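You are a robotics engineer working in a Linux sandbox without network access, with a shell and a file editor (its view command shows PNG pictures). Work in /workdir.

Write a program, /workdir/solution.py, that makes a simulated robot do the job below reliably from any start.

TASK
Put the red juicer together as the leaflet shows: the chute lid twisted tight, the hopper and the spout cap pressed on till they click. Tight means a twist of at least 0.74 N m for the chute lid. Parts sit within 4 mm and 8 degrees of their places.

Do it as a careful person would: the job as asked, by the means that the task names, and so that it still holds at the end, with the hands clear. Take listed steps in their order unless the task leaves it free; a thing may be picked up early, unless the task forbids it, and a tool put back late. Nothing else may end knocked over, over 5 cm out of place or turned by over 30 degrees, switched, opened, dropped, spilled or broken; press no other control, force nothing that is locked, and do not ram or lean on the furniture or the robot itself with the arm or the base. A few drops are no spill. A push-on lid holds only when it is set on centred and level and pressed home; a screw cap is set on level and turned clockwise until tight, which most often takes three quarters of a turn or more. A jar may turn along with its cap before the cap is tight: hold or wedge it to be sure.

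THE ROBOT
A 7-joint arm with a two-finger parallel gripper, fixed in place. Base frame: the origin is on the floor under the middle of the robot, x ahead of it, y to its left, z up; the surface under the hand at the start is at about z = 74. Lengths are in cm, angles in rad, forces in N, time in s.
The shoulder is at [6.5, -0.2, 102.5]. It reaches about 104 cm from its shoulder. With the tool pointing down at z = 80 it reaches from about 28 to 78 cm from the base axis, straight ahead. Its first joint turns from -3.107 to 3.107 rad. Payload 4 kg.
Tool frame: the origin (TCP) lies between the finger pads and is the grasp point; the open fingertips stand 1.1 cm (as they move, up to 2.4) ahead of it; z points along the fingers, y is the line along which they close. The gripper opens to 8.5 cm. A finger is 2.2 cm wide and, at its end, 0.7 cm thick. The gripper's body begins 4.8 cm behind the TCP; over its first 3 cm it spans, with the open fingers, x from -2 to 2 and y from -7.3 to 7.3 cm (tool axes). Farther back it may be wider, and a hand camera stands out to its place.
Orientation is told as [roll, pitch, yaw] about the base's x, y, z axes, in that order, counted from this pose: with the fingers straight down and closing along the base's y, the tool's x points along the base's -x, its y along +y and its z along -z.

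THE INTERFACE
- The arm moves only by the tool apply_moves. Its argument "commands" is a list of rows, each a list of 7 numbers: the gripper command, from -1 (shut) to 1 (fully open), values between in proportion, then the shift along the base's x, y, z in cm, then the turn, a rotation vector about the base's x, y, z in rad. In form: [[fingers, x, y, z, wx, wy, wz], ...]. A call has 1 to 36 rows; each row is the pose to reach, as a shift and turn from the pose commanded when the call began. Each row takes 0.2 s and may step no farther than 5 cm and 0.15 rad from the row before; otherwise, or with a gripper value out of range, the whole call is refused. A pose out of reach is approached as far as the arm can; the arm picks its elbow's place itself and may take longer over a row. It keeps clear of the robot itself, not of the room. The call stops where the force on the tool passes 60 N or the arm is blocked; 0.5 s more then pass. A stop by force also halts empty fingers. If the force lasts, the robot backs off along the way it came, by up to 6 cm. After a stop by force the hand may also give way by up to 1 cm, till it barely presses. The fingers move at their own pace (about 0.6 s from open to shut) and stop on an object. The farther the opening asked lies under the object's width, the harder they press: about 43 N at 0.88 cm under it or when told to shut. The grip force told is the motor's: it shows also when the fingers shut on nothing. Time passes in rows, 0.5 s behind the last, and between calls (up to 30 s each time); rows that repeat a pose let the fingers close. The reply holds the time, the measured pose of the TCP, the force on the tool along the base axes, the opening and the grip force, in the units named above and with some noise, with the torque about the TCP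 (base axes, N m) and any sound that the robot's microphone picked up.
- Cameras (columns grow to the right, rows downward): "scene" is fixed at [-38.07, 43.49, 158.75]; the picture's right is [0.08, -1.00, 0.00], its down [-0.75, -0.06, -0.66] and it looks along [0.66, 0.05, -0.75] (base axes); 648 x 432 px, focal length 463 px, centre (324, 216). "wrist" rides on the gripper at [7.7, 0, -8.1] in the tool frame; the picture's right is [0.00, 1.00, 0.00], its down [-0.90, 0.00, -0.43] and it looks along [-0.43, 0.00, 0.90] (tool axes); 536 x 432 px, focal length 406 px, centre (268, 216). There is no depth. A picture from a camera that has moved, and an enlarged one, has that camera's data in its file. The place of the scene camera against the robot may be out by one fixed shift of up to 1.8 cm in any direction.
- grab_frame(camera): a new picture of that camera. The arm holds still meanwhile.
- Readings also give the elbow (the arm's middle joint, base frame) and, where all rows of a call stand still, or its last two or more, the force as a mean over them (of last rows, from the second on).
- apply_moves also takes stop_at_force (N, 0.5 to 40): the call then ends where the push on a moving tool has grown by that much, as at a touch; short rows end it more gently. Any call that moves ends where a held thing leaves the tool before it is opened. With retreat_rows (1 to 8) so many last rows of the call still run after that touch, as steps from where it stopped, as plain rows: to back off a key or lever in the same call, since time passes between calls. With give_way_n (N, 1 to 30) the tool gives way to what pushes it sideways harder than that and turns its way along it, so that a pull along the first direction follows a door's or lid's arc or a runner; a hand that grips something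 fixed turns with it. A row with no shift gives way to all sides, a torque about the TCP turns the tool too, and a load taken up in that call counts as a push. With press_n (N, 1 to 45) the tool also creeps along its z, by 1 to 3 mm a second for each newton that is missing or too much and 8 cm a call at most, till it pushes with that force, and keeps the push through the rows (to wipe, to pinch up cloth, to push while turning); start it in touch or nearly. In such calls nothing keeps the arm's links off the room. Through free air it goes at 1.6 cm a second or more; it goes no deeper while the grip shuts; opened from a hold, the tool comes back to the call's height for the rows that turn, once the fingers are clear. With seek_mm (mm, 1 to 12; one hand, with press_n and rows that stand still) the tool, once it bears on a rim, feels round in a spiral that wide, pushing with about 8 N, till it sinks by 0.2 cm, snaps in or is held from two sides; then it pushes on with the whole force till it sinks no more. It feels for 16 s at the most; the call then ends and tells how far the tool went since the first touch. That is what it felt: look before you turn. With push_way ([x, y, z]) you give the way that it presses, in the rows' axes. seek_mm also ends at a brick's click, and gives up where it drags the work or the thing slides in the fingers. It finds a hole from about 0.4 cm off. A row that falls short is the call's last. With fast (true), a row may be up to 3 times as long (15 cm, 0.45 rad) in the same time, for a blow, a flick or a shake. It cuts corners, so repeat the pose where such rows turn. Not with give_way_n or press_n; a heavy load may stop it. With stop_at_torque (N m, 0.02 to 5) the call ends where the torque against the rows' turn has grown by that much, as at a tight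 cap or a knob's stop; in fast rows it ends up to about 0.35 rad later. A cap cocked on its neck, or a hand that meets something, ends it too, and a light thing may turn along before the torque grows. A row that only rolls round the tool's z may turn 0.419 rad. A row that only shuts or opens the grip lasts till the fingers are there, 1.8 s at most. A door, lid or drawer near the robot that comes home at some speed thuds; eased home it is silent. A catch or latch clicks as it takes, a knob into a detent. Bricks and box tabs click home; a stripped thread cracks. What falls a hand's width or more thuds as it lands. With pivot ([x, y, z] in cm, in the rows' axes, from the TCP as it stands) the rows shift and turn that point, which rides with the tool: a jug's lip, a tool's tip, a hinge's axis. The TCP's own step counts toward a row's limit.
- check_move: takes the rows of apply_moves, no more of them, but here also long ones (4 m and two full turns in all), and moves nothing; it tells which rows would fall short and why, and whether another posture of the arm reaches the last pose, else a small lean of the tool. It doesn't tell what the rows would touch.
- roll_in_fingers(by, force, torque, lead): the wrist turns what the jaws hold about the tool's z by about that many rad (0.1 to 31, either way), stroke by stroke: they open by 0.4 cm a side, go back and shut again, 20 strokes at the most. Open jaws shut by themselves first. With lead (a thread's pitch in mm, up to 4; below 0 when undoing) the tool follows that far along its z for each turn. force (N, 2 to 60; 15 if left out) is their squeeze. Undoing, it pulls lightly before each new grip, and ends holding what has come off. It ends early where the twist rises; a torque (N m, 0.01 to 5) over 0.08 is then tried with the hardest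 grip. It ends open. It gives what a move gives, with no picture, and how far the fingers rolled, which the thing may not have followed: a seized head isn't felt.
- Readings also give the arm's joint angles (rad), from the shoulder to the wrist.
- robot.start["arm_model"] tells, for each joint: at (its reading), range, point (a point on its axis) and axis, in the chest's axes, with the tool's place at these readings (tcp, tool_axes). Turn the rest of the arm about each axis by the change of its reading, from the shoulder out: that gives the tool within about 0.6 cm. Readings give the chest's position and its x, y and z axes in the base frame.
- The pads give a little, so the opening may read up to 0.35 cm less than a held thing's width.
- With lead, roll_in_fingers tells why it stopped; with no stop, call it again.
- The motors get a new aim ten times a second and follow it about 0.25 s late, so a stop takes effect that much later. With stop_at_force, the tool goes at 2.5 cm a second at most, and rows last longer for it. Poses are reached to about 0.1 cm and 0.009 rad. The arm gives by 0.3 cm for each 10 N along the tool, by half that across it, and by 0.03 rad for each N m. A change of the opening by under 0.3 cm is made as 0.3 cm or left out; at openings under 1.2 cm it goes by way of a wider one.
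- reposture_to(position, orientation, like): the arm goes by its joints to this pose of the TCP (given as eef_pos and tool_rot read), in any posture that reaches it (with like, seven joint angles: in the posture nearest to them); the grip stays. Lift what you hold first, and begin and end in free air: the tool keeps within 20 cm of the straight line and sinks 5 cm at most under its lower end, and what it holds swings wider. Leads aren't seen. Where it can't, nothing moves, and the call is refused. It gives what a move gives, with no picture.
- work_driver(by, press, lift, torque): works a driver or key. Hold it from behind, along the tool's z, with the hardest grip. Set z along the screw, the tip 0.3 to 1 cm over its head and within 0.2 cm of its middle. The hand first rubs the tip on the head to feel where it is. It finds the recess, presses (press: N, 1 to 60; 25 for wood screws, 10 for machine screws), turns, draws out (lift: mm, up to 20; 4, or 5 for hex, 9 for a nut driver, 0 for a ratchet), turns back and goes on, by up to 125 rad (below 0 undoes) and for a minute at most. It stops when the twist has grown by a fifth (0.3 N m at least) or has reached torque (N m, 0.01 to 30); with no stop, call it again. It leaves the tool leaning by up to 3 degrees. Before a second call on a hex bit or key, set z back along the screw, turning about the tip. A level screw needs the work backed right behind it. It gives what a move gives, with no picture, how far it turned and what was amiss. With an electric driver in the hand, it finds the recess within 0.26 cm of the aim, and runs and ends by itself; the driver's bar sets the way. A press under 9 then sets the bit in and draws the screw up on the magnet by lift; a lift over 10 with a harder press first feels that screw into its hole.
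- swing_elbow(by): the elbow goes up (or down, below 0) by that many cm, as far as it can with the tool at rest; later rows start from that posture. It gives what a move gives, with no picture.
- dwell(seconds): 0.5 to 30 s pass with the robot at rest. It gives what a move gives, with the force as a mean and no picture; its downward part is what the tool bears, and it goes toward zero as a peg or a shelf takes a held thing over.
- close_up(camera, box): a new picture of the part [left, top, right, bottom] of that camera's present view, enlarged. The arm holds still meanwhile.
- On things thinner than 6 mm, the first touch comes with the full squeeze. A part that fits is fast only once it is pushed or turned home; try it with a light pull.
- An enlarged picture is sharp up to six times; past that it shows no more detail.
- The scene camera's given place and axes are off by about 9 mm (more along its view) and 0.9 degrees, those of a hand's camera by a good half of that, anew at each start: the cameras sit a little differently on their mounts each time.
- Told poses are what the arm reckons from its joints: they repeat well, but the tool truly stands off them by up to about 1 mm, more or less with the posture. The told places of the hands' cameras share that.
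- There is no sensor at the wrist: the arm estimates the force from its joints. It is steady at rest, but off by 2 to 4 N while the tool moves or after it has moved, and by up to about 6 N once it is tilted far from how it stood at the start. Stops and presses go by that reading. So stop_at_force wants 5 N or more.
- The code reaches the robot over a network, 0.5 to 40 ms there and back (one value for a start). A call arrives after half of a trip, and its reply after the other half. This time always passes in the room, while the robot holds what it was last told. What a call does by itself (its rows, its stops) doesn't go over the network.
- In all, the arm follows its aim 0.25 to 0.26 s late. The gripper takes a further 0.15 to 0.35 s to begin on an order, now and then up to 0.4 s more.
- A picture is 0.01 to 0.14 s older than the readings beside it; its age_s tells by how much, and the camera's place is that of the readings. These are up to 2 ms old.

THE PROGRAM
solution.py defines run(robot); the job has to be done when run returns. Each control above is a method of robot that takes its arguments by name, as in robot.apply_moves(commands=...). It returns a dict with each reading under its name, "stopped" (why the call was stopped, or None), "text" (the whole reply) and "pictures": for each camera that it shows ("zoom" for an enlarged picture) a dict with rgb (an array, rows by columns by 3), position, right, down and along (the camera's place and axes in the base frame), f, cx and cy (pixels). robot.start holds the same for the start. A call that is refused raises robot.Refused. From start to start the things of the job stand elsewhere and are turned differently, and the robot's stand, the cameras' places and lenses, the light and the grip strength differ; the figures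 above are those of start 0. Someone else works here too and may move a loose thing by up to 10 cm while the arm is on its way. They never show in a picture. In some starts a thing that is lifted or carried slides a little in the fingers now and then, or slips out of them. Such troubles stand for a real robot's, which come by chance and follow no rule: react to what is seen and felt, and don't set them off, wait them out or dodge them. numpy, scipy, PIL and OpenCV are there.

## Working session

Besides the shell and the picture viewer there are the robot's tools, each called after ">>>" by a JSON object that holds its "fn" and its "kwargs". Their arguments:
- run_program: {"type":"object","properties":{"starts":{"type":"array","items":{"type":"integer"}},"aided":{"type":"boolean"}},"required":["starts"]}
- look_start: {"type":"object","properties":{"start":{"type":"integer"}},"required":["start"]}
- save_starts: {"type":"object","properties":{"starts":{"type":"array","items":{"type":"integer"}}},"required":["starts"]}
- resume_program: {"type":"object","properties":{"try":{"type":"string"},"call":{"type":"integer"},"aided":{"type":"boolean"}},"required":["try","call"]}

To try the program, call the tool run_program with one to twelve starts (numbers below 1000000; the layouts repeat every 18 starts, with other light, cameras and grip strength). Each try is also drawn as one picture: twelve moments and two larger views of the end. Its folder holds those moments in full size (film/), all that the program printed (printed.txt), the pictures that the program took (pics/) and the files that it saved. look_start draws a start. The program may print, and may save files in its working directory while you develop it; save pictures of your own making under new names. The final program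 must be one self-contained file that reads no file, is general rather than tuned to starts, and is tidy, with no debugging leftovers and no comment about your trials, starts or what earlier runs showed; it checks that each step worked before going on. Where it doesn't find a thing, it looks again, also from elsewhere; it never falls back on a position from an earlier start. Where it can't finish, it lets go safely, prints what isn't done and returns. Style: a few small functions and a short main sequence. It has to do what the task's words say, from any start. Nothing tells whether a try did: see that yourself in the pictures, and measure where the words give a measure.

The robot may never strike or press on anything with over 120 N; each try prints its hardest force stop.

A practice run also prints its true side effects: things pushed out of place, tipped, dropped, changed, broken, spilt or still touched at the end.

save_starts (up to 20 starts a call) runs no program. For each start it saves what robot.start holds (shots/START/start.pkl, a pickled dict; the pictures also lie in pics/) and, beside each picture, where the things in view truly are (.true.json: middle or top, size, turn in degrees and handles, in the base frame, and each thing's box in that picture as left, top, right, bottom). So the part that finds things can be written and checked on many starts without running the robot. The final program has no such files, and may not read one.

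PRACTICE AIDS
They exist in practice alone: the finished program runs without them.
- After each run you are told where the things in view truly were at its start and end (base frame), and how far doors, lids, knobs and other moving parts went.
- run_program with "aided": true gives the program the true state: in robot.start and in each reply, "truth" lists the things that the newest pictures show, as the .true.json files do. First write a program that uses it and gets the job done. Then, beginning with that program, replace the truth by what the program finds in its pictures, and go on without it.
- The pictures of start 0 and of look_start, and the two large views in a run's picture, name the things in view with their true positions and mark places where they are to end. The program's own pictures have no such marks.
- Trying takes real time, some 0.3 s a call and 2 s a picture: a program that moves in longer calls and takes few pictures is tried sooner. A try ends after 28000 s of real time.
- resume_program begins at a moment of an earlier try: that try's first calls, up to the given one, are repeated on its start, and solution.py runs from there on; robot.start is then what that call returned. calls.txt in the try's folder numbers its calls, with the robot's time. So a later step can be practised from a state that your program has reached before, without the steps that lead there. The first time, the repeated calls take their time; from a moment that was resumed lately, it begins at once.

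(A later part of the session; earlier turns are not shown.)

```bash
cd /workdir; cat src/b_plan.py; cat src/c_arm.py
```

```text
# ---------------------------------------------------------------- reach and clearance

SHOULDER = np.array([6.0, 0.0, 102.5])
UPPER_ARM, FOREARM, WRIST_TO_TCP = 42.1, 31.4, 30.95


def tip_ahead(width):
    """How far the fingertips stand ahead of the TCP at this opening."""
    return 2.4 - 1.3 * (width / 8.5) ** 2


def wrist_and_forearm(hands):
    """For tool poses: the wrist's place from the shoulder, and the forearm's direction with the elbow up."""
    wrist = hands[..., :3, 3] - WRIST_TO_TCP * hands[..., :3, 2] - SHOULDER
    span = np.linalg.norm(wrist, axis=-1, keepdims=True)
    droop = np.arccos(np.clip((span ** 2 + FOREARM ** 2 - UPPER_ARM ** 2) / (2 * span * FOREARM), -1, 1))
    slope = np.arcsin(wrist[..., 2:] / span) - droop
    return wrist, np.cos(slope) * unit(wrist * [1, 1, 0]) + np.sin(slope) * UP


def reachable(hands):
    """Whether the arm gets to these tool poses with its joints clear of their ends."""
    wrist, forearm = wrist_and_forearm(hands)
    bend = np.arccos((forearm * hands[..., :3, 2]).sum(-1))
    hinge = unit(np.cross(forearm, hands[..., :3, 2]))
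    roll = np.arccos(np.clip(-(hinge * hands[..., :3, 1]).sum(-1), -1, 1))
    span, away = np.linalg.norm(wrist, axis=-1), np.linalg.norm(wrist[..., :2], axis=-1)
    return (span < 71.5) & (span > 27) & (away > 17) & (bend > 0.35) & (bend < 1.92) & (roll < 2.6)


def hand_balls(width):
    """The hand, its camera and the wrist as balls (x, y, z, radius) in the tool frame."""
    side, tip = width / 2, tip_ahead(width)
    half = [(0.5, side + 0.4, tip - 0.7, 0.7), (-0.5, side + 0.4, tip - 0.7, 0.7),
            (0, side + 0.4, tip - 2.4, 1.2), (0, side + 1.3, tip - 5.2, 2.0),
            (0, 4.6 + side / 6, -7.0, 2.0), (6.0, 2.5, -16.0, 2.6)]
    middle = [(0, 0, -8.0, 3.2), (8.3, 0, -9.4, 2.3), (-5.3, 0, -11.5, 2.3)]
    middle += [(0, 0, -back, 4.6) for back in (13, 19, 25, 31)]
    return np.array(half + [(x, -y, z, r) for x, y, z, r in half] + middle)


def laden_balls(name, grip):
    """The balls of the hand and of the foot of the part that it holds."""
    foot = [(x + (radius - 1) * np.cos(a), (radius - 1) * np.sin(a), 1.0)
            for x, radius, _ in POSTS[name] for a in TURNS[::3 if radius > 3 else 9]]
    foot = np.c_[placed(np.linalg.inv(grip), foot), np.ones(len(foot))]
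    return np.vstack([hand_balls(STEPS[name].grasp.width), foot])


def clearance(hands, balls, posts):
    """For each tool pose: the least gap of the balls and the forearm to upright posts (x, y, radius, top)."""
    wrist, forearm = wrist_and_forearm(hands)
    arm = (SHOULDER + wrist)[..., None, :] - np.array([[8.0], [16], [24], [32]]) * forearm[..., None, :]
    centres = np.einsum("...ij,bj->...bi", hands[..., :3, :3], balls[:, :3]) + hands[..., None, :3, 3]
    x, y, z = np.moveaxis(np.concatenate([centres, arm], -2), -1, 0)[..., None]
    beside, above = np.hypot(x - posts[:, 0], y - posts[:, 1]) - posts[:, 2], z - posts[:, 3]
    gaps = np.hypot(beside.clip(0), above.clip(0)) + np.maximum(beside, above).clip(None, 0)
    return (gaps.min(-1, initial=99) - np.r_[balls[:, 3], [5.5] * 4]).min(-1)


def coordinates(hands):
    """Place, roll, pitch and yaw of tool poses; the yaw is counted within the wrist's range."""
    angles = Rotation.from_matrix((hands @ FINGERS_DOWN)[..., :3, :3]).as_euler("xyz")
    wrist, _ = wrist_and_forearm(hands)
    bearing = np.arctan2(wrist[..., 1], wrist[..., 0])
    angles[..., 2] = bearing - (bearing - angles[..., 2]) % (2 * np.pi)
    return np.concatenate([hands[..., :3, 3], angles], -1)


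def poses(coords):
    """The reverse of coordinates."""
    return frame(coords[..., :3], *np.moveaxis(coords[..., 3:], -1, 0)) @ FINGERS_DOWN


def route(start, goal, balls, posts, walls):
    """Tool poses that go up, straight across and down, as low as clears everything; or None."""
    first, last = coordinates(start), coordinates(goal)
    share = np.linspace(0, 1, 25)
    heights = np.arange(min(first[2], last[2]), 130, 1.0)
    options = []
    for begin, end in ((0, 1), (0.4, 1), (0, 0.6), (0.8, 1), (0, 0.2), (0.4, 0.6)):
        line = first + share[:, None] * (last - first)
        line[:, 3:] = first[3:] + np.clip((share - begin) / (end - begin), 0, 1)[:, None] * (last - first)[3:]
        grid = np.repeat(line[:, None], len(heights), 1)
        grid[..., 2] = heights
        lowest = np.where(clearance(poses(grid), balls, posts) < 1.5, heights + 1, heights[0]).max(1)
        lowest[[0, -1]] = np.maximum(lowest[[0, -1]], line[[0, -1], 2])
        lowest = np.maximum.reduce([lowest, np.r_[0, lowest[:-1]], np.r_[lowest[1:], 0]])
        line[:, 2] = np.minimum(np.maximum.accumulate(lowest), np.maximum.accumulate(lowest[::-1])[::-1])
        hands = poses(line)
        if reachable(hands)[2:].all():
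            gaps = clearance(hands, balls, walls)
            squeeze = min(3.0, gaps[0], gaps[-1]) - gaps.min()
            options.append((squeeze, [*hands, goal]))
            if squeeze < 0.3:
                break
    return min(options, key=lambda option: option[0])[1] if options else None


def grip_pose(grasp, yaw, pitch=0.0, side=1):
    """The tool's pose in the frame of the part that it holds."""
    depth = (grasp.depth - 1.1 * abs(np.sin(pitch))) / np.cos(pitch)
    contact = frame((0, side * grasp.offset, grasp.top), roll=-side * grasp.lean)
    return backed(frame(yaw=yaw) @ contact @ frame(pitch=pitch) @ FINGERS_DOWN, tip_ahead(grasp.width) - depth)


def rating(ways, balls, posts, walls):
    """The cost of each of several ways (pose along the way, way, 4, 4): low where there is room."""
    gap = clearance(ways, balls, posts).min(0)
    cost = -gap.clip(None, 2.5) - clearance(ways, balls, walls).min(0).clip(-6, 4)
    return np.where(reachable(ways).all(0) & (gap > 0.3), cost, np.inf)


def grip_options(name, pose, seat, rise, posts, posts_at_seat, walls):
    """Pairs of a grip and the seat turned to suit it, best first."""
    step, options = STEPS[name], []
    grasp = step.grasp
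    fits = (np.arange(36)[:, None] - np.arange(36)) % (36 // step.turns) == 0
    if step.turns == 1:
        fits &= abs(np.cos(TURNS))[:, None] > 0.6
    for pitch in np.radians(np.arange(-36, 43, 6)):
        for side in (1, -1) if grasp.offset else (1,):
            grips = grip_pose(grasp, TURNS, pitch, side)
            take, put = pose @ grips, raised(seat, step.drop) @ grips
            balls = hand_balls(grasp.width + grasp.play)
            to_take = rating(np.array([take, backed(take, 4), backed(take, 9), raised(take, 14)]), balls, posts, walls)
            to_put = rating(np.array([put, raised(put, rise + 1), raised(backed(put, 7), 2)]), balls, posts_at_seat, walls)
            yaw_take, yaw_put = coordinates(take)[:, 5], coordinates(put)[:, 5]
            cost = (to_take + 0.15 * abs(yaw_take + 2.3))[:, None] + to_put + 0.15 * abs(yaw_put + 2.3)
            cost += 8 * abs(pitch) + 0.3 * abs(yaw_take[:, None] - yaw_put)
            options += [(cost[i, j], grips[i], TURNS[j] - TURNS[i]) for i, j in np.argwhere(fits & np.isfinite(cost))]
    return [(grip, seat @ frame(yaw=turn)) for _, grip, turn in sorted(options, key=lambda option: option[0])[:40]]


def viewpoint(mount, target, distance, posts, walls, yaw, pitch):
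    """A free tool pose, near this yaw and pitch, whose camera looks at the target from that far."""
    yaws, pitches = (grid.ravel() for grid in np.meshgrid(TURNS - np.pi, np.arange(-0.2, 1.1, 0.1)))
    hands = frame(pitch=pitches, yaw=yaw + yaws) @ FINGERS_DOWN
    hands[:, :3, 3] = target - (hands @ mount @ [0, 0, distance, 1])[:, :3]
    cost = rating(hands[None], hand_balls(8.5), posts, walls) + 2 * abs(yaws) + 6 * abs(pitches - pitch)
    if np.isinf(cost.min()):
        raise Trouble("there is no place to look from")
    return hands[cost.argmin()]


# ---------------------------------------------------------------- the arm

class Arm:
    """Sends rows to the robot and keeps its newest readings."""

    def __init__(self, robot):
        self.robot = robot
        self.opening = 8.5
        self.holding = False
        self.clicked = False
        self.note(robot.start)

    def note(self, reply):
        self.reply = reply
        self.hand = frame(reply["eef_pos"], *reply["tool_rot"]) @ FINGERS_DOWN
        self.force, self.width = np.array(reply["ft_force"]), reply["grip_width"]
        self.clicked |= any(sound in reply["text"] for sound in ("heard: snap", "heard: click"))
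        return reply["stopped"]

    def send(self, moves, **options):
        """Rows of shifts and turns; returns why the arm stopped short, or None."""
        rows = [[self.opening / 4.25 - 1, *map(float, move)] for move in moves]
        return self.note(self.robot.apply_moves(commands=rows, **options))

    def move_to(self, hand):
        turn = Rotation.from_matrix(hand[:3, :3] @ self.hand[:3, :3].T).as_rotvec()
        return np.r_[hand[:3, 3] - self.hand[:3, 3], turn]

    def follow(self, path, step=3.5, **options):
        """Go through the poses in turn; returns why the arm stopped short, or None."""
        corners = coordinates(np.array([self.hand, *path]))
        if len(path) == 1:
            corners[:, 5] = np.unwrap(corners[:, 5])
        legs = np.diff(corners, axis=0)
        lengths = np.maximum(np.linalg.norm(legs[:, :3], axis=1) / step, np.linalg.norm(legs[:, 3:], axis=1) / 0.11)
        marks = np.r_[0, np.cumsum(lengths + 1e-6)]
        along = np.linspace(0, marks[-1], int(np.ceil(marks[-1])) + 1)[1:]
        hands = poses(np.stack([np.interp(along, marks, column) for column in corners.T], 1))
        for chunk in np.array_split(hands, int(np.ceil(len(hands) / 24))):
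            stopped = self.send([self.move_to(hand) for hand in chunk], **options)
            if stopped:
                return stopped
        return None

    def settle(self, hand):
        """Take out what is left of the error at a pose in free air."""
        for _ in range(3):
            error = self.move_to(hand)
            if np.linalg.norm(error[:3]) < 0.08 and np.linalg.norm(error[3:]) < 0.008:
                return
            self.follow([hand])

    def fingers(self, opening):
        self.opening = min(opening, 8.5)
        self.send([np.zeros(6)])

    def raise_elbow(self):
        """Bring the arm into its plain posture, with the tool at rest."""
        if abs(self.reply["joint angles"][2]) > 0.5:
            self.note(self.robot.swing_elbow(by=10))
```

```bash
cd /workdir; cat tools.py; cat ba.py; cat t_plan.py; cat src/dbg.py; cat ortho.py
```

```text
import json, pickle, numpy as np
def truth(j):
    d={}
    for c in ('scene','wrist'):
        for t in json.load(open(f'shots/{j}/pics/000_{c}.true.json'))['things']:
            d[t['name']]=t
    return d
from PIL import Image
import glob
def montage(fs, out, cols=3, scale=1.0):
    ims=[Image.open(f).convert('RGB') if isinstance(f,str) else Image.fromarray(f) for f in fs]
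    w=max(i.size[0] for i in ims); h=max(i.size[1] for i in ims)
    rows=(len(ims)+cols-1)//cols
    W=Image.new('RGB',(w*cols,h*rows))
    for j,im in enumerate(ims): W.paste(im,((j%cols)*w,(j//cols)*h))
    if scale!=1: W=W.resize((int(W.size[0]*scale),int(W.size[1]*scale)),Image.LANCZOS)
    W.save(out)
def load(f):
    d=json.load(open(f.replace('.png','.json')))
    d={k:(np.array(v) if isinstance(v,list) else v) for k,v in d.items()}
    d['rgb']=np.array(Image.open(f).convert('RGB'))
    return d
import cv2
from scipy.ndimage import map_coordinates, gaussian_filter, gaussian_filter1d
from scipy.optimize import minimize
def project(pic, P):
    d=np.asarray(P,float)-pic['position']; z=d@pic['along']
    return np.stack([pic['cx']+pic['f']*(d@pic['right'])/z, pic['cy']+pic['f']*(d@pic['down'])/z],-1)
def ring(c,r,z,n=120):
    a=np.arange(n)*2*np.pi/n
    return np.stack([c[0]+r*np.cos(a),c[1]+r*np.sin(a),np.full(n,z)],-1)
def sample(img,uv):
    return np.stack([map_coordinates(img[...,k],[uv[...,1]-0.5,uv[...,0]-0.5],order=1,mode='nearest') for k in range(img.shape[2])],-1)
def edge(pic,img,c,r,z,d=None):
    P=ring(c,r,z); uv=project(pic,P); t=np.roll(uv,-1,0)-np.roll(uv,1,0); t/=np.linalg.norm(t,axis=1)[:,None]; n=np.stack([t[:,1],-t[:,0]],1)
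    return np.sqrt(np.linalg.norm(sample(img,uv+n)-sample(img,uv-n),axis=1)).mean()
def draw(pic,c,circles,img=None,col=(255,0,255)):
    img=pic['rgb'].copy() if img is None else img
    for r,z in circles:
        uv=project(pic,ring(c,r,z,72))-0.5
        for p in uv: cv2.circle(img,(int(p[0]*16),int(p[1]*16)),10,col,-1,cv2.LINE_AA,4)
    return img
from tools import *
import re, ast
from scipy.spatial.transform import Rotation as Rot
from scipy.optimize import least_squares
fs=sorted(glob.glob('runs/007_start0/pics/*zoom.png'))
V=[l for l in open('runs/007_start0/printed.txt') if l.startswith('VIEW')]
views={}
for f,l in zip(fs,V):
    n=' '.join(l.split()[1:3]); p=load(f); p['img']=gaussian_filter(p['rgb'].astype(float),(1,1,0)); p['f_']=f
    views.setdefault(n,[]).append(p)
T=truth(0)
def corrected(pic,x):
    A=np.stack([pic['right'],pic['down'],pic['along']],1)
    u,_,vt=np.linalg.svd(A); A=u@vt
    B=A@Rot.from_rotvec(x[3:6]).as_matrix()
    q=dict(pic); q['position']=pic['position']+A@x[:3]; q['right'],q['down'],q['along']=B.T
    if len(x)>6: q['f']=pic['f']*(1+x[6])
    return q
def match(pic,c,r,z,w):
    P=ring(c,r,z,90); uv=project(pic,P); t=np.roll(uv,-1,0)-np.roll(uv,1,0); t/=np.linalg.norm(t,axis=1)[:,None]; n=np.stack([t[:,1],-t[:,0]],1)
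    s=np.arange(-w,w+.1,0.5)
    prof=sample(pic['img'],uv[:,None]+n[:,None]*s[None,:,None])
    g=np.linalg.norm(np.gradient(prof,axis=1),axis=2)*2
    k=g[:,1:-1].argmax(1)+1; i=np.arange(len(k)); a,b,c_=g[i,k-1],g[i,k],g[i,k+1]
    off=s[k]+0.5*np.clip((a-c_)/(2*(a-2*b+c_)-1e-9),-1,1)
    H,W=pic['rgb'].shape[:2]
    ok=(b>3)&(b>=a)&(b>=c_)&(uv[:,0]>w)&(uv[:,0]<W-w)&(uv[:,1]>w)&(uv[:,1]<H-w)
    return uv+n*off[:,None],n,ok
if __name__=='__main__':
    M={'pulp beaker':(4.0,83.5),'hopper':None,'feed hopper':(4.95,78.4),'wiper cage':(5.35,79),'shaft seal':(1.6,75.4),'screw auger':(3.75,78.6),'cone strainer':(4.45,79.6),'juice beaker':(4.0,83.5)}
    M={k:v for k,v in M.items() if v}
    # per view coarse: find image shift
    obs=[]
    for n,(r,z) in M.items():
        for p in views[n]:
            c=np.array(T[n]['centre'][:2]); uv=project(p,[[*c,z]])[0]
            if not(150<uv[0]<390 and 100<uv[1]<330): continue
            imgb=gaussian_filter(p['rgb'].astype(float),(2,2,0)); best=None
            for dx in np.arange(-1,1.01,.1):
                for dy in np.arange(-1,1.01,.1):
                    for k in (1.0,1.025):
                        s=edge(p,imgb,c+(dx,dy),r*k,z)+ (edge(p,imgb,c+(dx,dy),(r-0.3)*k,z)*0.7 if n not in('shaft seal','screw auger') else 0)
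                        if best is None or s>best[0]: best=(s,dx,dy,r*k)
            x=np.array([c[0]+best[1],c[1]+best[2],best[3],z])
            for w in (6,4,3,3):
                q,nn,ok=match(p,x[:2],x[2],x[3],w)
                x[:3]=least_squares(lambda y:((project(p,ring(y[:2],y[2],z,90))-q)*nn).sum(1)[ok],x[:3],loss='cauchy',f_scale=0.5).x
            e=((project(p,ring(x[:2],x[2],z,90))-q)*nn).sum(1)[ok]
            print(n,np.round(x[:2]-c,2),round(x[2],3),ok.sum(),np.median(abs(e)).round(2))
            obs.append((n,p,q,nn,ok))
    names=list(M)
    def res(x):
        out=[]
        for n,p,q,nn,ok in obs:
            y=x[7+4*names.index(n):][:4]
            pc=corrected(p,x[:7])
            out.append(((project(pc,ring(y[:2],y[2],y[3],90))-q)*nn).sum(1)[ok]*30/p['f'])
        return np.concatenate(out+[[x[6]*FW]])
    for FW in (1000,0.01):
        x0=np.concatenate([np.zeros(7)]+[[*T[n]['centre'][:2],*M[n]] for n in names])
        x=least_squares(res,x0,loss='soft_l1',f_scale=0.03).x
        print(np.round(x[:7],4),np.median(abs(res(x))))
        for i,n in enumerate(names): y=x[7+4*i:][:4]; print(n,np.round(y[:2]-T[n]['centre'][:2],3),np.round(y[2:],3))
        if FW==1000: np.save('cal0.npy',x[:6])
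import sys,time
from tools import truth, pickle
exec(open('src/a_model.py').read()); exec(open('src/b_plan.py').read())
def world(j):
    at={}
    for jj in (j,j+18):
      for n,t in truth(jj).items():
        if n in POSTS:
            p=frame([*t['centre'][:2],74],yaw=np.radians(t['yaw']))
            at[n]=p@frame([0,0.35,0]) if n=='juicing bowl' else p
    return at
def posts(at,but=()):
    return np.array([(*placed(p,[x,0,0])[:2],r,p[2,3]+h) for n,p in at.items() if n not in but for x,r,h in POSTS[n]])
if __name__=='__main__':
  for j in map(int,sys.argv[1:]):
    at=world(j); B=at[BASE]
    xm=max(placed(np.linalg.inv(B),p[:3,3])[0]+POSTS[n][0][1] for n,p in at.items())
    walls=np.array([(*placed(B,[max(47,xm+3)+3,y,0])[:2],3,200) for y in range(-15,50,3)])
    hand=frame(B[:3,3]+[0,0,35],yaw=-2.3)@FINGERS_DOWN; out=[]; t0=time.time()
    for n,s in STEPS.items():
        if n not in at: out.append(n+' MISSING'); at[n]=at[s.parent]@frame(s.place); continue
        seat=at[s.parent]@frame(s.place); P=posts(at,[n]); co=np.hypot(*(P[:,:2]-seat[:2,3]).T)<0.6
        rise=P[co,3].max()+1.6-seat[2,3]
        ops=grip_options(n,at[n],seat,rise,P,P[~co],walls)
        for k,(g,st) in enumerate(ops):
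            r1=route(hand,backed(at[n]@g,9),hand_balls(s.grasp.width+s.grasp.play),posts(at),walls)
            r2=r1 and route(raised(at[n]@g,2),raised(st@g,rise),laden_balls(n,g),P,walls)
            if r2: break
        else: out.append(f'{n} FAIL {len(ops)}'); at[n]=seat; continue
        c=coordinates(at[n]@g); b=hand_balls(s.grasp.width+s.grasp.play)
        out.append('%s k%d p%d c%.1f/%.1f w%.1f'%(n.split()[0][:4]+n.split()[1][:2],k,np.degrees(c[4]),min(9,clearance(at[n]@g,b,P)),min(9,clearance(raised(st@g,s.drop),b,P[~co])),min(9,clearance(np.array(r1+r2),b,walls).min())))
        at[n]=st; hand=raised(backed(st@g,7),2+s.drop)
    print(j,'%.0fs'%(time.time()-t0),' | '.join(out))


class Logged:
    """Development only: prints each call."""
    def __init__(self, robot):
        self._r = robot; self.start = robot.start; self.Refused = robot.Refused; self.n = 0; self.truth = {}
        for t in robot.start.get('truth', []) or []: self.truth[t['name']] = t
    def __getattr__(self, name):
        f = getattr(self._r, name)
        def call(**kw):
            r = f(**kw); self.n += 1
            for t in r.get('truth', []) or []: self.truth[t['name']] = t
            k = {a: (len(b) if a == 'commands' else b) for a, b in kw.items()}
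            if 'eef_pos' in r:
                extra = [l for l in r['text'].split('\n') if l.split(':')[0] not in ('t','eef_pos','tool_rot','ft_force','torque','grip_width','grasp_force','joint angles','elbow','chest position','chest axes',"joints allow a turn about the tool's z of")]
                print(' #%d'%self.n, name[:5], *k.values(), r['eef_pos'], r['tool_rot'], 'F', r['ft_force'], 'T', r['torque'], 'w', r['grip_width'], r['grasp_force'], 'q', ' '.join('%.1f'%v for v in r['joint angles']), extra or '')
            else: print(' #%d'%self.n, name, *k.values())
            return r
        return call
from tools import *
ims=[]
for j in range(18):
    s=pickle.load(open(f'shots/{j}/start.pkl','rb')); p={k:np.array(v) for k,v in s['pictures']['scene'].items()}
    b=truth(j)['motor base']; a=np.radians(b['yaw']); ex=np.array([np.cos(a),np.sin(a),0]); ey=np.array([-np.sin(a),np.cos(a),0])
    X,Y=np.meshgrid(np.arange(-60,60,0.25),np.arange(65,-25,-0.25))
    P=np.array([*b['centre'][:2],74])+X[...,None]*ex+Y[...,None]*ey
    im=sample(p['rgb'].astype(float),project(p,P)).astype(np.uint8).copy()
    for x in range(-50,60,10): cv2.line(im,(int((x+60)*4),0),(int((x+60)*4),360),(255,255,255) if x else (255,0,0),1) if x in (0,40,50) else None
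    for y in (-10,0,30,40): cv2.line(im,(0,int((65-y)*4)),(480,int((65-y)*4)),(255,255,255),1)
    ims.append(im)
montage(ims[:16],'pics/m0.png',4)
```

```bash
cd /workdir; ls old old/src1; cat old/src1/x_aided.py; cat src/y.py; cat shots/0/pics/000_scene.true.json | head -c 3000
```

```text
old:
src1

old/src1:
a_model.py
b_plan.py
c_arm.py
dbg.py
x_aided.py
y.py


def grip_pose(grasp, yaw, pitch, side):
    """The tool's pose in the frame of an upright part."""
    turn = frame(pitch=pitch, yaw=yaw) @ FINGERS_DOWN
    middle = frame(yaw=yaw)[:3, 1] * side * grasp.offset + UP * (grasp.tip + grasp.depth / 2)
    to_tip = (grasp.depth / 2 - 1.1 * abs(np.sin(pitch))) / np.cos(pitch)
    return shifted(turn, middle - (tip_ahead(grasp.width) - to_tip) * turn[:3, 2])

def part_balls(name, in_hand):
    part = PARTS[name]; r = min(1.5, part.radius)
    pts = [((part.radius - r) * np.cos(a), (part.radius - r) * np.sin(a), z) for a in np.arange(8) * np.pi / 4 for z in (r*0.7,)]
    if name == 'juicing bowl': pts += [(x, 0, 1.5) for x in (-10.4, -8, 8, 10.4)]
    return np.c_[placed(in_hand, pts), np.full(len(pts), r)]

class Job:
    def __init__(s, robot):
        s.robot = robot; s.at = {}
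        s.look(); s.arm = Arm(robot)
        b = s.at['motor base']; ex = b[:3, 0]
        s.planes = np.array([[*-ex, -(ex @ b[:3, 3] + 49)]])
    def look(s):
        s.scene = s.robot.grab_frame(camera='scene')['pictures']['scene']
        s.update()
    def update(s):
        for n, t in s.robot.truth.items():
            if n in PARTS or n == 'motor base':
                p = frame([*t['centre'][:2], t['foot_top_z'][0]], yaw=np.radians(t['yaw']))
                if n == 'juicing bowl': p = p @ frame([0, 0.35, 0])
                s.at[n] = p
    def posts(s, but=()):
        out = []
        for n, p in s.at.items():
            if n in but: continue
            if n == 'motor base': c = [(0, 6.9, 13.3), (0, 0.7, 16.5), (11.8, 4.3, 1), (-11.8, 4.3, 1)]
            elif n == 'chute lid': c = [(0, 6.4, 2), (0, 4.5, 3.3), (0, 2.6, 11.2)]
            elif n == 'juicing bowl': c = [(0, 5.9, 7.2), (-10.4, 1.2, 4.2), (-7.5, 1.2, 3), (7.5, 2, 4), (10, 2, 4)]
            else: c = [(0, PARTS[n].radius, PARTS[n].height)]
            out += [(*placed(p, [x, 0, 0])[:2], r, p[2, 3] + h) for x, r, h in c]
        return np.array(out)
    def travel(s, goal, balls=None, but=()):
        balls = hand_balls(s.arm.opening) if balls is None else balls
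        path = route(s.arm.hand, goal, balls, s.posts(but), s.planes)
        if path is None: raise Trouble('no route')
        if s.arm.follow(path): raise Trouble('stopped')
        if abs(s.arm.reply['joint angles'][2]) > 0.5: s.arm.note(s.robot.swing_elbow(by=10))
        s.arm.settle(goal)
    def plan(s, name, seat, rise, free=True, ignore=(), only=None):
        g = PARTS[name].grasp; at = s.at[name]; yaws = np.arange(36) * np.pi / 18
        best = []
        for pitch in np.radians([0, 6, -6, 12, -12, 18, -18, 24, -24, 30, -30, 36, -36, 42]):
            for side in ((1, -1) if g.offset else (1,)):
                G = np.array([grip_pose(g, y, pitch, side) for y in yaws])
                H = at @ G
                c = np.minimum(clearance(H, hand_balls(g.opening), s.posts([name]), s.planes), 2.5)
                ok = reachable(H) & reachable(frame([0, 0, 13]) @ H) & (c > 0.3)
                if name == 'juicing bowl': ok &= abs(np.cos(yaws)) > 0.6
                P = seat @ G
                cp = np.minimum(clearance(P, hand_balls(g.width + 0.8), s.posts([name, *ignore]), s.planes), 2.5)
                okp = reachable(P) & reachable(frame([0, 0, rise + 1]) @ P) & reachable(frame([0, 0, 8]) @ P) & (cp > 0.2)
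                if only: okp &= only(yaws)
                yh = np.array([coordinates(h)[5] for h in H]); yp = np.array([coordinates(h)[5] for h in P])
                for i in np.flatnonzero(ok):
                    for j in (np.flatnonzero(okp) if free else [i] * int(okp[i])):
                        best.append((abs(pitch) * 8 - c[i] - cp[j] + 0.3 * abs(yh[i] - yp[j]) + 0.15 * abs(yp[j] + 2.2), len(best), G[i], G[j], pitch, c[i], cp[j]))
        for cost, _, Gi, Gj, pitch, c, cp in sorted(best)[:30]:
            balls = np.vstack([hand_balls(g.width), part_balls(name, np.linalg.inv(Gi))])
            if route(shifted(at @ Gi, 3 * UP), shifted(seat @ Gj, rise * UP), balls, s.posts([name]), s.planes):
                print('plan', name, round(cost, 2), 'pitch', round(pitch, 2), 'clear', round(c, 1), round(cp, 1))
                return Gi, Gj, balls
        raise Trouble('no plan %d' % len(best))
    def show(s, name):
        s.robot.grab_frame(camera='wrist'); s.update(); print('   TRUE', s.robot.truth[name])
    def zoom(s, c, size=24):
        pic = s.scene
        H, W = pic['rgb'].shape[:2]
        d = np.array(c) - pic['position']; z = d @ pic['along']
        u, v = pic['cx'] + pic['f']*(d@pic['right'])/z, pic['cy'] + pic['f']*(d@pic['down'])/z
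        h = max(36, pic['f']*size*0.5/z); w = h*W/H
        u = np.clip(u, w, W-w); v = np.clip(v, h, H-h)
        s.robot.close_up(camera='scene', box=[int(u-w),int(v-h),int(u+w),int(v+h)])
    def put(s, name, seat, rise, free=True, ignore=(), drop=0.0, force=8, slack=1.2, then=None, only=None, grip=0, release=True):
        print('=====', name)
        arm = s.arm; g = PARTS[name].grasp
        Gi, Gj, balls = s.plan(name, seat, rise, free, ignore, only)
        arm.opening = g.opening
        s.travel(shifted(s.at[name] @ Gi, 9 * UP))
        s.show(name)
        H = s.at[name] @ Gi
        arm.follow([shifted(H, (g.depth + 0.8) * UP)]); arm.settle(shifted(H, (g.depth + 0.8) * UP))
        if arm.follow([H], step=0.5, stop_at_force=10): raise Trouble('hit')
        arm.fingers(grip)
        arm.follow([shifted(H, 3 * UP)], step=1.5)
        s.show(name)
        P = seat @ Gj
        s.travel(shifted(P, rise * UP), balls, [name])
        s.show(name); s.zoom(seat[:3, 3] + 5 * UP)
        arm.follow([shifted(P, (drop + 0.5) * UP)], step=0.5, stop_at_force=force)
        if not arm.reply['stopped']: arm.follow([shifted(P, (drop if drop else -1.0) * UP)], step=0.12, stop_at_force=force)
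        print('   seat error', np.round(arm.hand[:3, 3] - P[:3, 3], 2))
        s.zoom(seat[:3, 3] + 5 * UP, 16)
        if then: then(P)
        if not release: return P
        arm.fingers(min(8.5, g.width + slack))
        arm.follow([shifted(arm.hand, 8 * UP)], step=1.5)
        s.show(name); print('   SEAT', np.round(seat[:3, 3], 2), 'got', np.round(s.at[name][:3, 3], 2))



def run(robot):
    robot = Logged(robot)
    j = Job(robot); arm = j.arm
    on = lambda n, x, z: j.at[n] @ frame([x, 0, z])
    g = Grasp(0, 1.55, 1.0, 4.7, 4.7)
    H = frame(j.at['feed hopper'][:3, 3]) @ grip_pose(g, -2.2, 0, 1)
    arm.opening = 4.7
    arm.follow([shifted(H, 5 * UP)]); arm.settle(shifted(H, 5 * UP)); arm.follow([shifted(H, -UP)], step=0.3, stop_at_force=6)
    print(arm.hand[:3,3]-H[:3,3])
    j.zoom(j.at['chute lid'][:3,3]+10*UP, 16)
    for f in (8, 12, 16, 20, 24, 28, 32, 36):
        arm.note(robot.apply_moves(commands=[arm.row(arm.hand)]*6, press_n=f, push_way=[0,0,-1]))
        j.show('feed hopper')
        if 'heard' in arm.reply['text']: break
    arm.follow([shifted(arm.hand, 8 * UP)], step=1.5)
    j.show('feed hopper')
    j.put('food pusher', on('feed hopper', 0, 1.55-7.3), 11, ignore=['chute lid', 'feed hopper'], force=6)
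    j.zoom(j.at['chute lid'][:3,3]+10*UP, 16)
    j.zoom(j.at['chute lid'][:3,3]-2*UP, 40)
{"time_s": 0.0, "things": [{"name": "motor base", "centre": [26.0, 39.8, 82.2], "size": [32.2, 14.0, 16.5], "yaw": -45.0, "tilt": 0, "foot_top_z": [74.0, 90.5], "box": [306, 178, 421, 283]}, {"name": "juice beaker", "centre": [33.7, 56.2, 78.8], "size": [8.0, 7.8, 9.5], "yaw": 15.0, "tilt": 0, "foot_top_z": [74.0, 83.5], "box": [280, 168, 316, 219]}, {"name": "pulp beaker", "centre": [41.1, 43.9, 78.8], "size": [8.0, 7.8, 9.5], "yaw": 143.0, "tilt": 0, "foot_top_z": [74.0, 83.5], "box": [337, 150, 371, 195]}, {"name": "froth sieve", "centre": [66.6, 34.0, 75.5], "size": [8.4, 8.4, 3.1], "yaw": 1.0, "tilt": 0, "foot_top_z": [74.0, 77.1], "box": [377, 111, 407, 135]}, {"name": "shaft seal", "centre": [51.3, 39.3, 74.7], "size": [3.2, 3.0, 1.4], "yaw": 144.0, "tilt": 0, "foot_top_z": [74.0, 75.4], "box": [368, 155, 377, 167]}, {"name": "juicing bowl", "centre": [-1.1, 67.0, 77.6], "size": [23.2, 12.1, 7.2], "yaw": 46.0, "tilt": 0, "foot_top_z": [74.0, 81.2], "box": [181, 289, 257, 382]}, {"name": "wiper cage", "centre": [6.6, 54.3, 76.5], "size": [10.7, 10.7, 5.0], "yaw": -40.0, "tilt": 0, "foot_top_z": [74.0, 79.0], "box": [263, 272, 318, 329]}, {"name": "cone strainer", "centre": [19.6, 67.2, 76.8], "size": [8.9, 8.9, 5.6], "yaw": -54.0, "tilt": 0, "foot_top_z": [74.0, 79.6], "box": [217, 219, 260, 263]}, {"name": "screw auger", "centre": [52.7, 50.5, 78.4], "size": [7.5, 7.5, 8.8], "yaw": 134.0, "tilt": 0, "foot_top_z": [74.0, 82.8], "box": [315, 129, 344, 163]}, {"name": "food pusher", "centre": [45.8, 10.6, 79.6], "size": [5.6, 5.6, 11.2], "yaw": -17.0, "tilt": 0, "foot_top_z": [74.0, 85.2], "box": [475, 149, 504, 191]}, {"name": "spout cap", "centre": [12.7, 38.8, 75.0], "size":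 [2.4, 2.4, 2.1], "yaw": -153.0, "tilt": 0, "foot_top_z": [74.0, 76.1], "box": [363, 279, 375, 294]}, {"name": "chute lid", "centre": [59.2, 20.0, 79.6], "size": [12.5, 12.5, 11.2], "yaw": -125.0, "tilt": 0, "foot_top_z": [74.0, 85.2], "box": [419, 119, 468, 164]}, {"name": "feed hopper", "centre": [39.1, 19.0, 76.2], "size": [9.9, 9.9, 4.4], "yaw": 48.0, "tilt": 0, "foot_top_z": [74.0, 78.4], "box": [434, 176, 478, 213]}]}
```

View /workdir/start0/pics/000_scene.png

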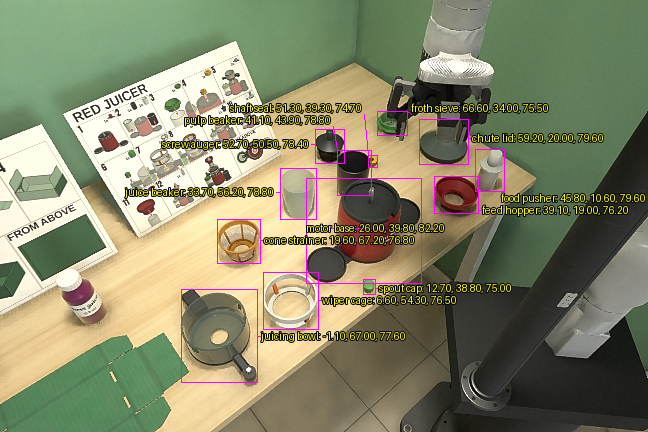

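```bash
cd /workdir; ls runs; tail -n 45 runs/013_start0/printed.txt | cut -c1-260
```

```text
002_start0
003_start0
004_start0
005_start0
006_start2
007_start0
009_start1
010_start0
011_start0
012_start0
013_start0
014_start0
015_start0
016_start0
017_start0
018_start0
 #23 apply 2 [18.36, 46.75, 92.57] [-0.002, -0.209, 0.801] F [0.1, 0.2, 0.8] T [-0.25, 0.19, 0.07] w 2.37 42.9 q 1.2 0.4 -0.3 1.8 0.3 0.8 2.3 
 #24 apply 2 [18.42, 46.72, 92.6] [0.0, -0.211, 0.801] F [-0.9, 1.8, 0.6] T [-0.2, 0.22, 0.0] w 2.37 42.6 q 1.2 0.4 -0.3 1.8 0.3 0.8 2.3 
 #25 apply 2 [18.44, 46.72, 92.63] [0.002, -0.211, 0.801] F [-1.2, 2.1, 0.8] T [-0.15, 0.23, 0.03] w 2.37 42.7 q 1.2 0.4 -0.3 1.8 0.3 0.8 2.3 
 #26 apply 2 [18.45, 46.69, 92.69] [0.003, -0.213, 0.801] F [-1.5, 2.9, 0.9] T [-0.15, 0.28, 0.05] w 2.37 42.8 q 1.2 0.4 -0.3 1.8 0.3 0.8 2.3 
 #27 apply 2 [18.49, 46.71, 92.69] [0.003, -0.213, 0.801] F [-2.4, 3.5, 1.1] T [-0.15, 0.24, -0.05] w 2.37 42.6 q 1.2 0.4 -0.3 1.8 0.3 0.8 2.3 
 #28 apply 2 [18.49, 46.69, 92.7] [0.005, -0.213, 0.801] F [-3.0, 4.4, 1.3] T [-0.12, 0.28, -0.03] w 2.37 42.9 q 1.2 0.4 -0.3 1.8 0.3 0.8 2.3 
 #29 apply 2 [18.46, 46.64, 92.76] [0.007, -0.214, 0.803] F [-3.5, 5.2, 1.5] T [-0.08, 0.27, -0.05] w 2.37 42.8 q 1.2 0.4 -0.3 1.8 0.3 0.8 2.3 
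 #30 apply 2 [18.47, 46.64, 92.74] [0.009, -0.214, 0.803] F [-4.3, 5.7, 1.6] T [-0.02, 0.25, -0.08] w 2.37 42.7 q 1.2 0.4 -0.3 1.8 0.3 0.8 2.3 
 #31 apply 2 [18.5, 46.64, 92.81] [0.009, -0.213, 0.805] F [-5.4, 5.3, 1.6] T [-0.02, 0.28, -0.08] w 2.37 43.1 q 1.2 0.4 -0.3 1.8 0.3 0.8 2.3 
 #32 apply 2 [18.51, 46.61, 92.82] [0.011, -0.215, 0.805] F [-5.7, 6.7, 1.8] T [-0.01, 0.26, -0.15] w 2.37 42.9 q 1.2 0.4 -0.3 1.8 0.3 0.8 2.3 
 #33 grab_frame wrist
   err in 0.29 z 0.50  H 8.8 V 1.8 {'name': 'juicing bowl', 'centre': [25.9, 39.5, 90.2], 'size': [23.2, 12.1, 7.2], 'yaw': -45.0, 'tilt': 1, 'foot_top_z': [86.3, 94.1]} {'name': 'spout cap', 'centre': [18.8, 46.9, 91.1], 'size': [2.4, 2.4, 2.1], 'yaw': -125.0
 #34 apply 2 [18.5, 46.61, 92.77] [0.012, -0.216, 0.805] F [-5.9, 7.1, 2.1] T [-0.01, 0.26, -0.13] w 2.37 42.4 q 1.2 0.4 -0.3 1.8 0.3 0.8 2.3 
 #35 apply 2 [18.49, 46.61, 92.75] [0.012, -0.216, 0.805] F [-5.9, 7.3, 2.1] T [-0.04, 0.23, -0.13] w 2.37 42.8 q 1.2 0.4 -0.3 1.8 0.3 0.8 2.3 
 #36 grab_frame wrist
   err in 0.27 z 0.43  H 9.3 V 2.1 {'name': 'juicing bowl', 'centre': [25.9, 39.5, 90.2], 'size': [23.2, 12.1, 7.2], 'yaw': -45.0, 'tilt': 1, 'foot_top_z': [86.3, 94.1]} {'name': 'spout cap', 'centre': [18.7, 46.9, 91.0], 'size': [2.4, 2.4, 2.1], 'yaw': -125.0
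 #37 apply 2 [18.47, 46.63, 92.65] [0.012, -0.216, 0.805] F [-5.9, 7.3, 2.1] T [-0.03, 0.23, -0.14] w 2.37 42.6 q 1.2 0.4 -0.3 1.8 0.3 0.8 2.3 
 #38 apply 2 [18.44, 46.67, 92.51] [0.011, -0.215, 0.805] F [-6.2, 6.0, 1.9] T [-0.01, 0.16, -0.09] w 2.37 43.1 q 1.2 0.4 -0.3 1.8 0.3 0.8 2.3 
 #39 grab_frame wrist
   err in 0.19 z 0.19  H 8.6 V 1.9 {'name': 'juicing bowl', 'centre': [25.9, 39.5, 90.1], 'size': [23.2, 12.1, 7.2], 'yaw': -45.0, 'tilt': 0, 'foot_top_z': [86.4, 93.8]} {'name': 'spout cap', 'centre': [18.7, 46.9, 90.8], 'size': [2.4, 2.4, 2.1], 'yaw': -125.0
 #40 apply 2 [18.45, 46.66, 92.44] [0.011, -0.215, 0.805] F [-6.3, 7.3, 2.1] T [-0.03, 0.16, -0.07] w 2.37 42.6 q 1.2 0.4 -0.3 1.8 0.3 0.8 2.3 
 #41 apply 2 [18.45, 46.68, 92.41] [0.009, -0.215, 0.805] F [-6.2, 5.6, 3.5] T [-0.03, 0.15, -0.06] w 2.37 42.9 q 1.2 0.4 -0.3 1.8 0.3 0.8 2.3 
 #42 grab_frame wrist
   err in 0.19 z 0.09  H 8.3 V 3.5 {'name': 'juicing bowl', 'centre': [25.9, 39.6, 90.1], 'size': [23.2, 12.1, 7.2], 'yaw': -45.0, 'tilt': 0, 'foot_top_z': [86.5, 93.7]} {'name': 'spout cap', 'centre': [18.7, 47.0, 90.7], 'size': [2.4, 2.4, 2.1], 'yaw': -125.0
 #43 apply 2 [18.45, 46.67, 92.41] [0.011, -0.216, 0.805] F [-6.2, 6.8, 3.6] T [-0.04, 0.13, -0.07] w 2.37 42.7 q 1.2 0.4 -0.3 1.8 0.3 0.8 2.3 
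 #44 apply 2 [18.45, 46.68, 92.4] [0.009, -0.215, 0.805] F [-6.3, 4.8, 5.6] T [-0.07, 0.12, -0.11] w 2.37 42.7 q 1.2 0.4 -0.3 1.8 0.3 0.8 2.3 
 #45 grab_frame wrist
   err in 0.19 z 0.08  H 7.8 V 5.6 {'name': 'juicing bowl', 'centre': [25.9, 39.6, 90.1], 'size': [23.2, 12.1, 7.2], 'yaw': -45.0, 'tilt': 0, 'foot_top_z': [86.5, 93.7]} {'name': 'spout cap', 'centre': [18.7, 47.0, 90.7], 'size': [2.4, 2.4, 2.1], 'yaw': -125.0
 #46 apply 2 [18.45, 46.67, 92.39] [0.011, -0.218, 0.805] F [-6.3, 5.6, 6.8] T [-0.01, 0.16, -0.08] w 2.37 43.1 q 1.2 0.4 -0.3 1.8 0.3 0.8 2.3 
 #47 apply 2 [18.45, 46.69, 92.39] [0.011, -0.217, 0.805] F [-6.4, 3.6, 9.0] T [-0.06, 0.16, -0.08] w 2.37 43.2 q 1.2 0.4 -0.3 1.8 0.3 0.8 2.3 
 #48 grab_frame wrist
   err in 0.19 z 0.07  H 7.1 V 9.0 {'name': 'juicing bowl', 'centre': [25.9, 39.6, 90.1], 'size': [23.2, 12.1, 7.2], 'yaw': -45.0, 'tilt': 0, 'foot_top_z': [86.5, 93.7]} {'name': 'spout cap', 'centre': [18.7, 47.0, 90.7], 'size': [2.4, 2.4, 2.1], 'yaw': -125.0
 #49 apply 2 [18.44, 46.69, 92.39] [0.012, -0.22, 0.805] F [-6.5, 4.4, 10.1] T [-0.05, 0.14, -0.07] w 2.37 42.5 q 1.2 0.4 -0.3 1.8 0.3 0.8 2.3 
 #50 apply 2 [18.44, 46.69, 92.39] [0.012, -0.22, 0.805] F [-6.5, 4.3, 10.1] T [-0.01, 0.13, -0.07] w 2.37 42.9 q 1.2 0.4 -0.3 1.8 0.3 0.8 2.3 
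 #51 grab_frame wrist
   err in 0.18 z 0.07  H 7.6 V 10.1 {'name': 'juicing bowl', 'centre': [25.9, 39.6, 90.1], 'size': [23.2, 12.1, 7.2], 'yaw': -45.0, 'tilt': 0, 'foot_top_z': [86.5, 93.7]} {'name': 'spout cap', 'centre': [18.7, 47.0, 90.6], 'size': [2.4, 2.4, 2.1], 'yaw': -125.
 #52 apply 2 [18.4, 46.73, 92.28] [0.009, -0.218, 0.805] F [-7.1, 5.5, 10.5] T [-0.11, 0.08, -0.08] w 2.37 42.7 q 1.2 0.4 -0.3 1.8 0.3 0.8 2.3 ['heard: snap']
 #53 grab_frame wrist
   err in 0.12 z -0.04  H 8.9 V 10.5 {'name': 'juicing bowl', 'centre': [25.9, 39.6, 90.1], 'size': [23.2, 12.1, 7.2], 'yaw': -45.0, 'tilt': 0, 'foot_top_z': [86.5, 93.7]} {'name': 'spout cap', 'centre': [18.7, 47.0, 90.6], 'size': [2.4, 2.4, 2.1], 'yaw': -125
 #54 close_up scene [280, 156, 453, 271]
 #55 apply 1 [18.4, 46.71, 92.3] [0.005, -0.217, 0.805] F [0.7, -0.2, 0.3] T [-0.11, 0.05, -0.07] w 3.63 0.0 q 1.2 0.4 -0.3 1.8 0.3 0.8 2.3 ['mean force: [0.34, 0.21, 0.57]']
 #56 apply 6 [18.88, 46.27, 99.62] [0.0, -0.211, 0.806] F [0.0, 0.5, 0.9] T [-0.21, -0.13, -0.39] w 3.63 0.0 q 1.1 0.4 -0.3 1.6 0.3 1.0 2.4 
 #57 grab_frame wrist
   err in 0.79 z 7.30  H 0.4 V 0.9 {'name': 'juicing bowl', 'centre': [25.9, 39.6, 90.1], 'size': [23.2, 12.1, 7.2], 'yaw': -44.0, 'tilt': 0, 'foot_top_z': [86.5, 93.7]} {'name': 'spout cap', 'centre': [18.6, 47.0, 90.6], 'size': [2.4, 2.4, 2.1], 'yaw': -125.0
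 #58 close_up scene [280, 156, 453, 271]
```

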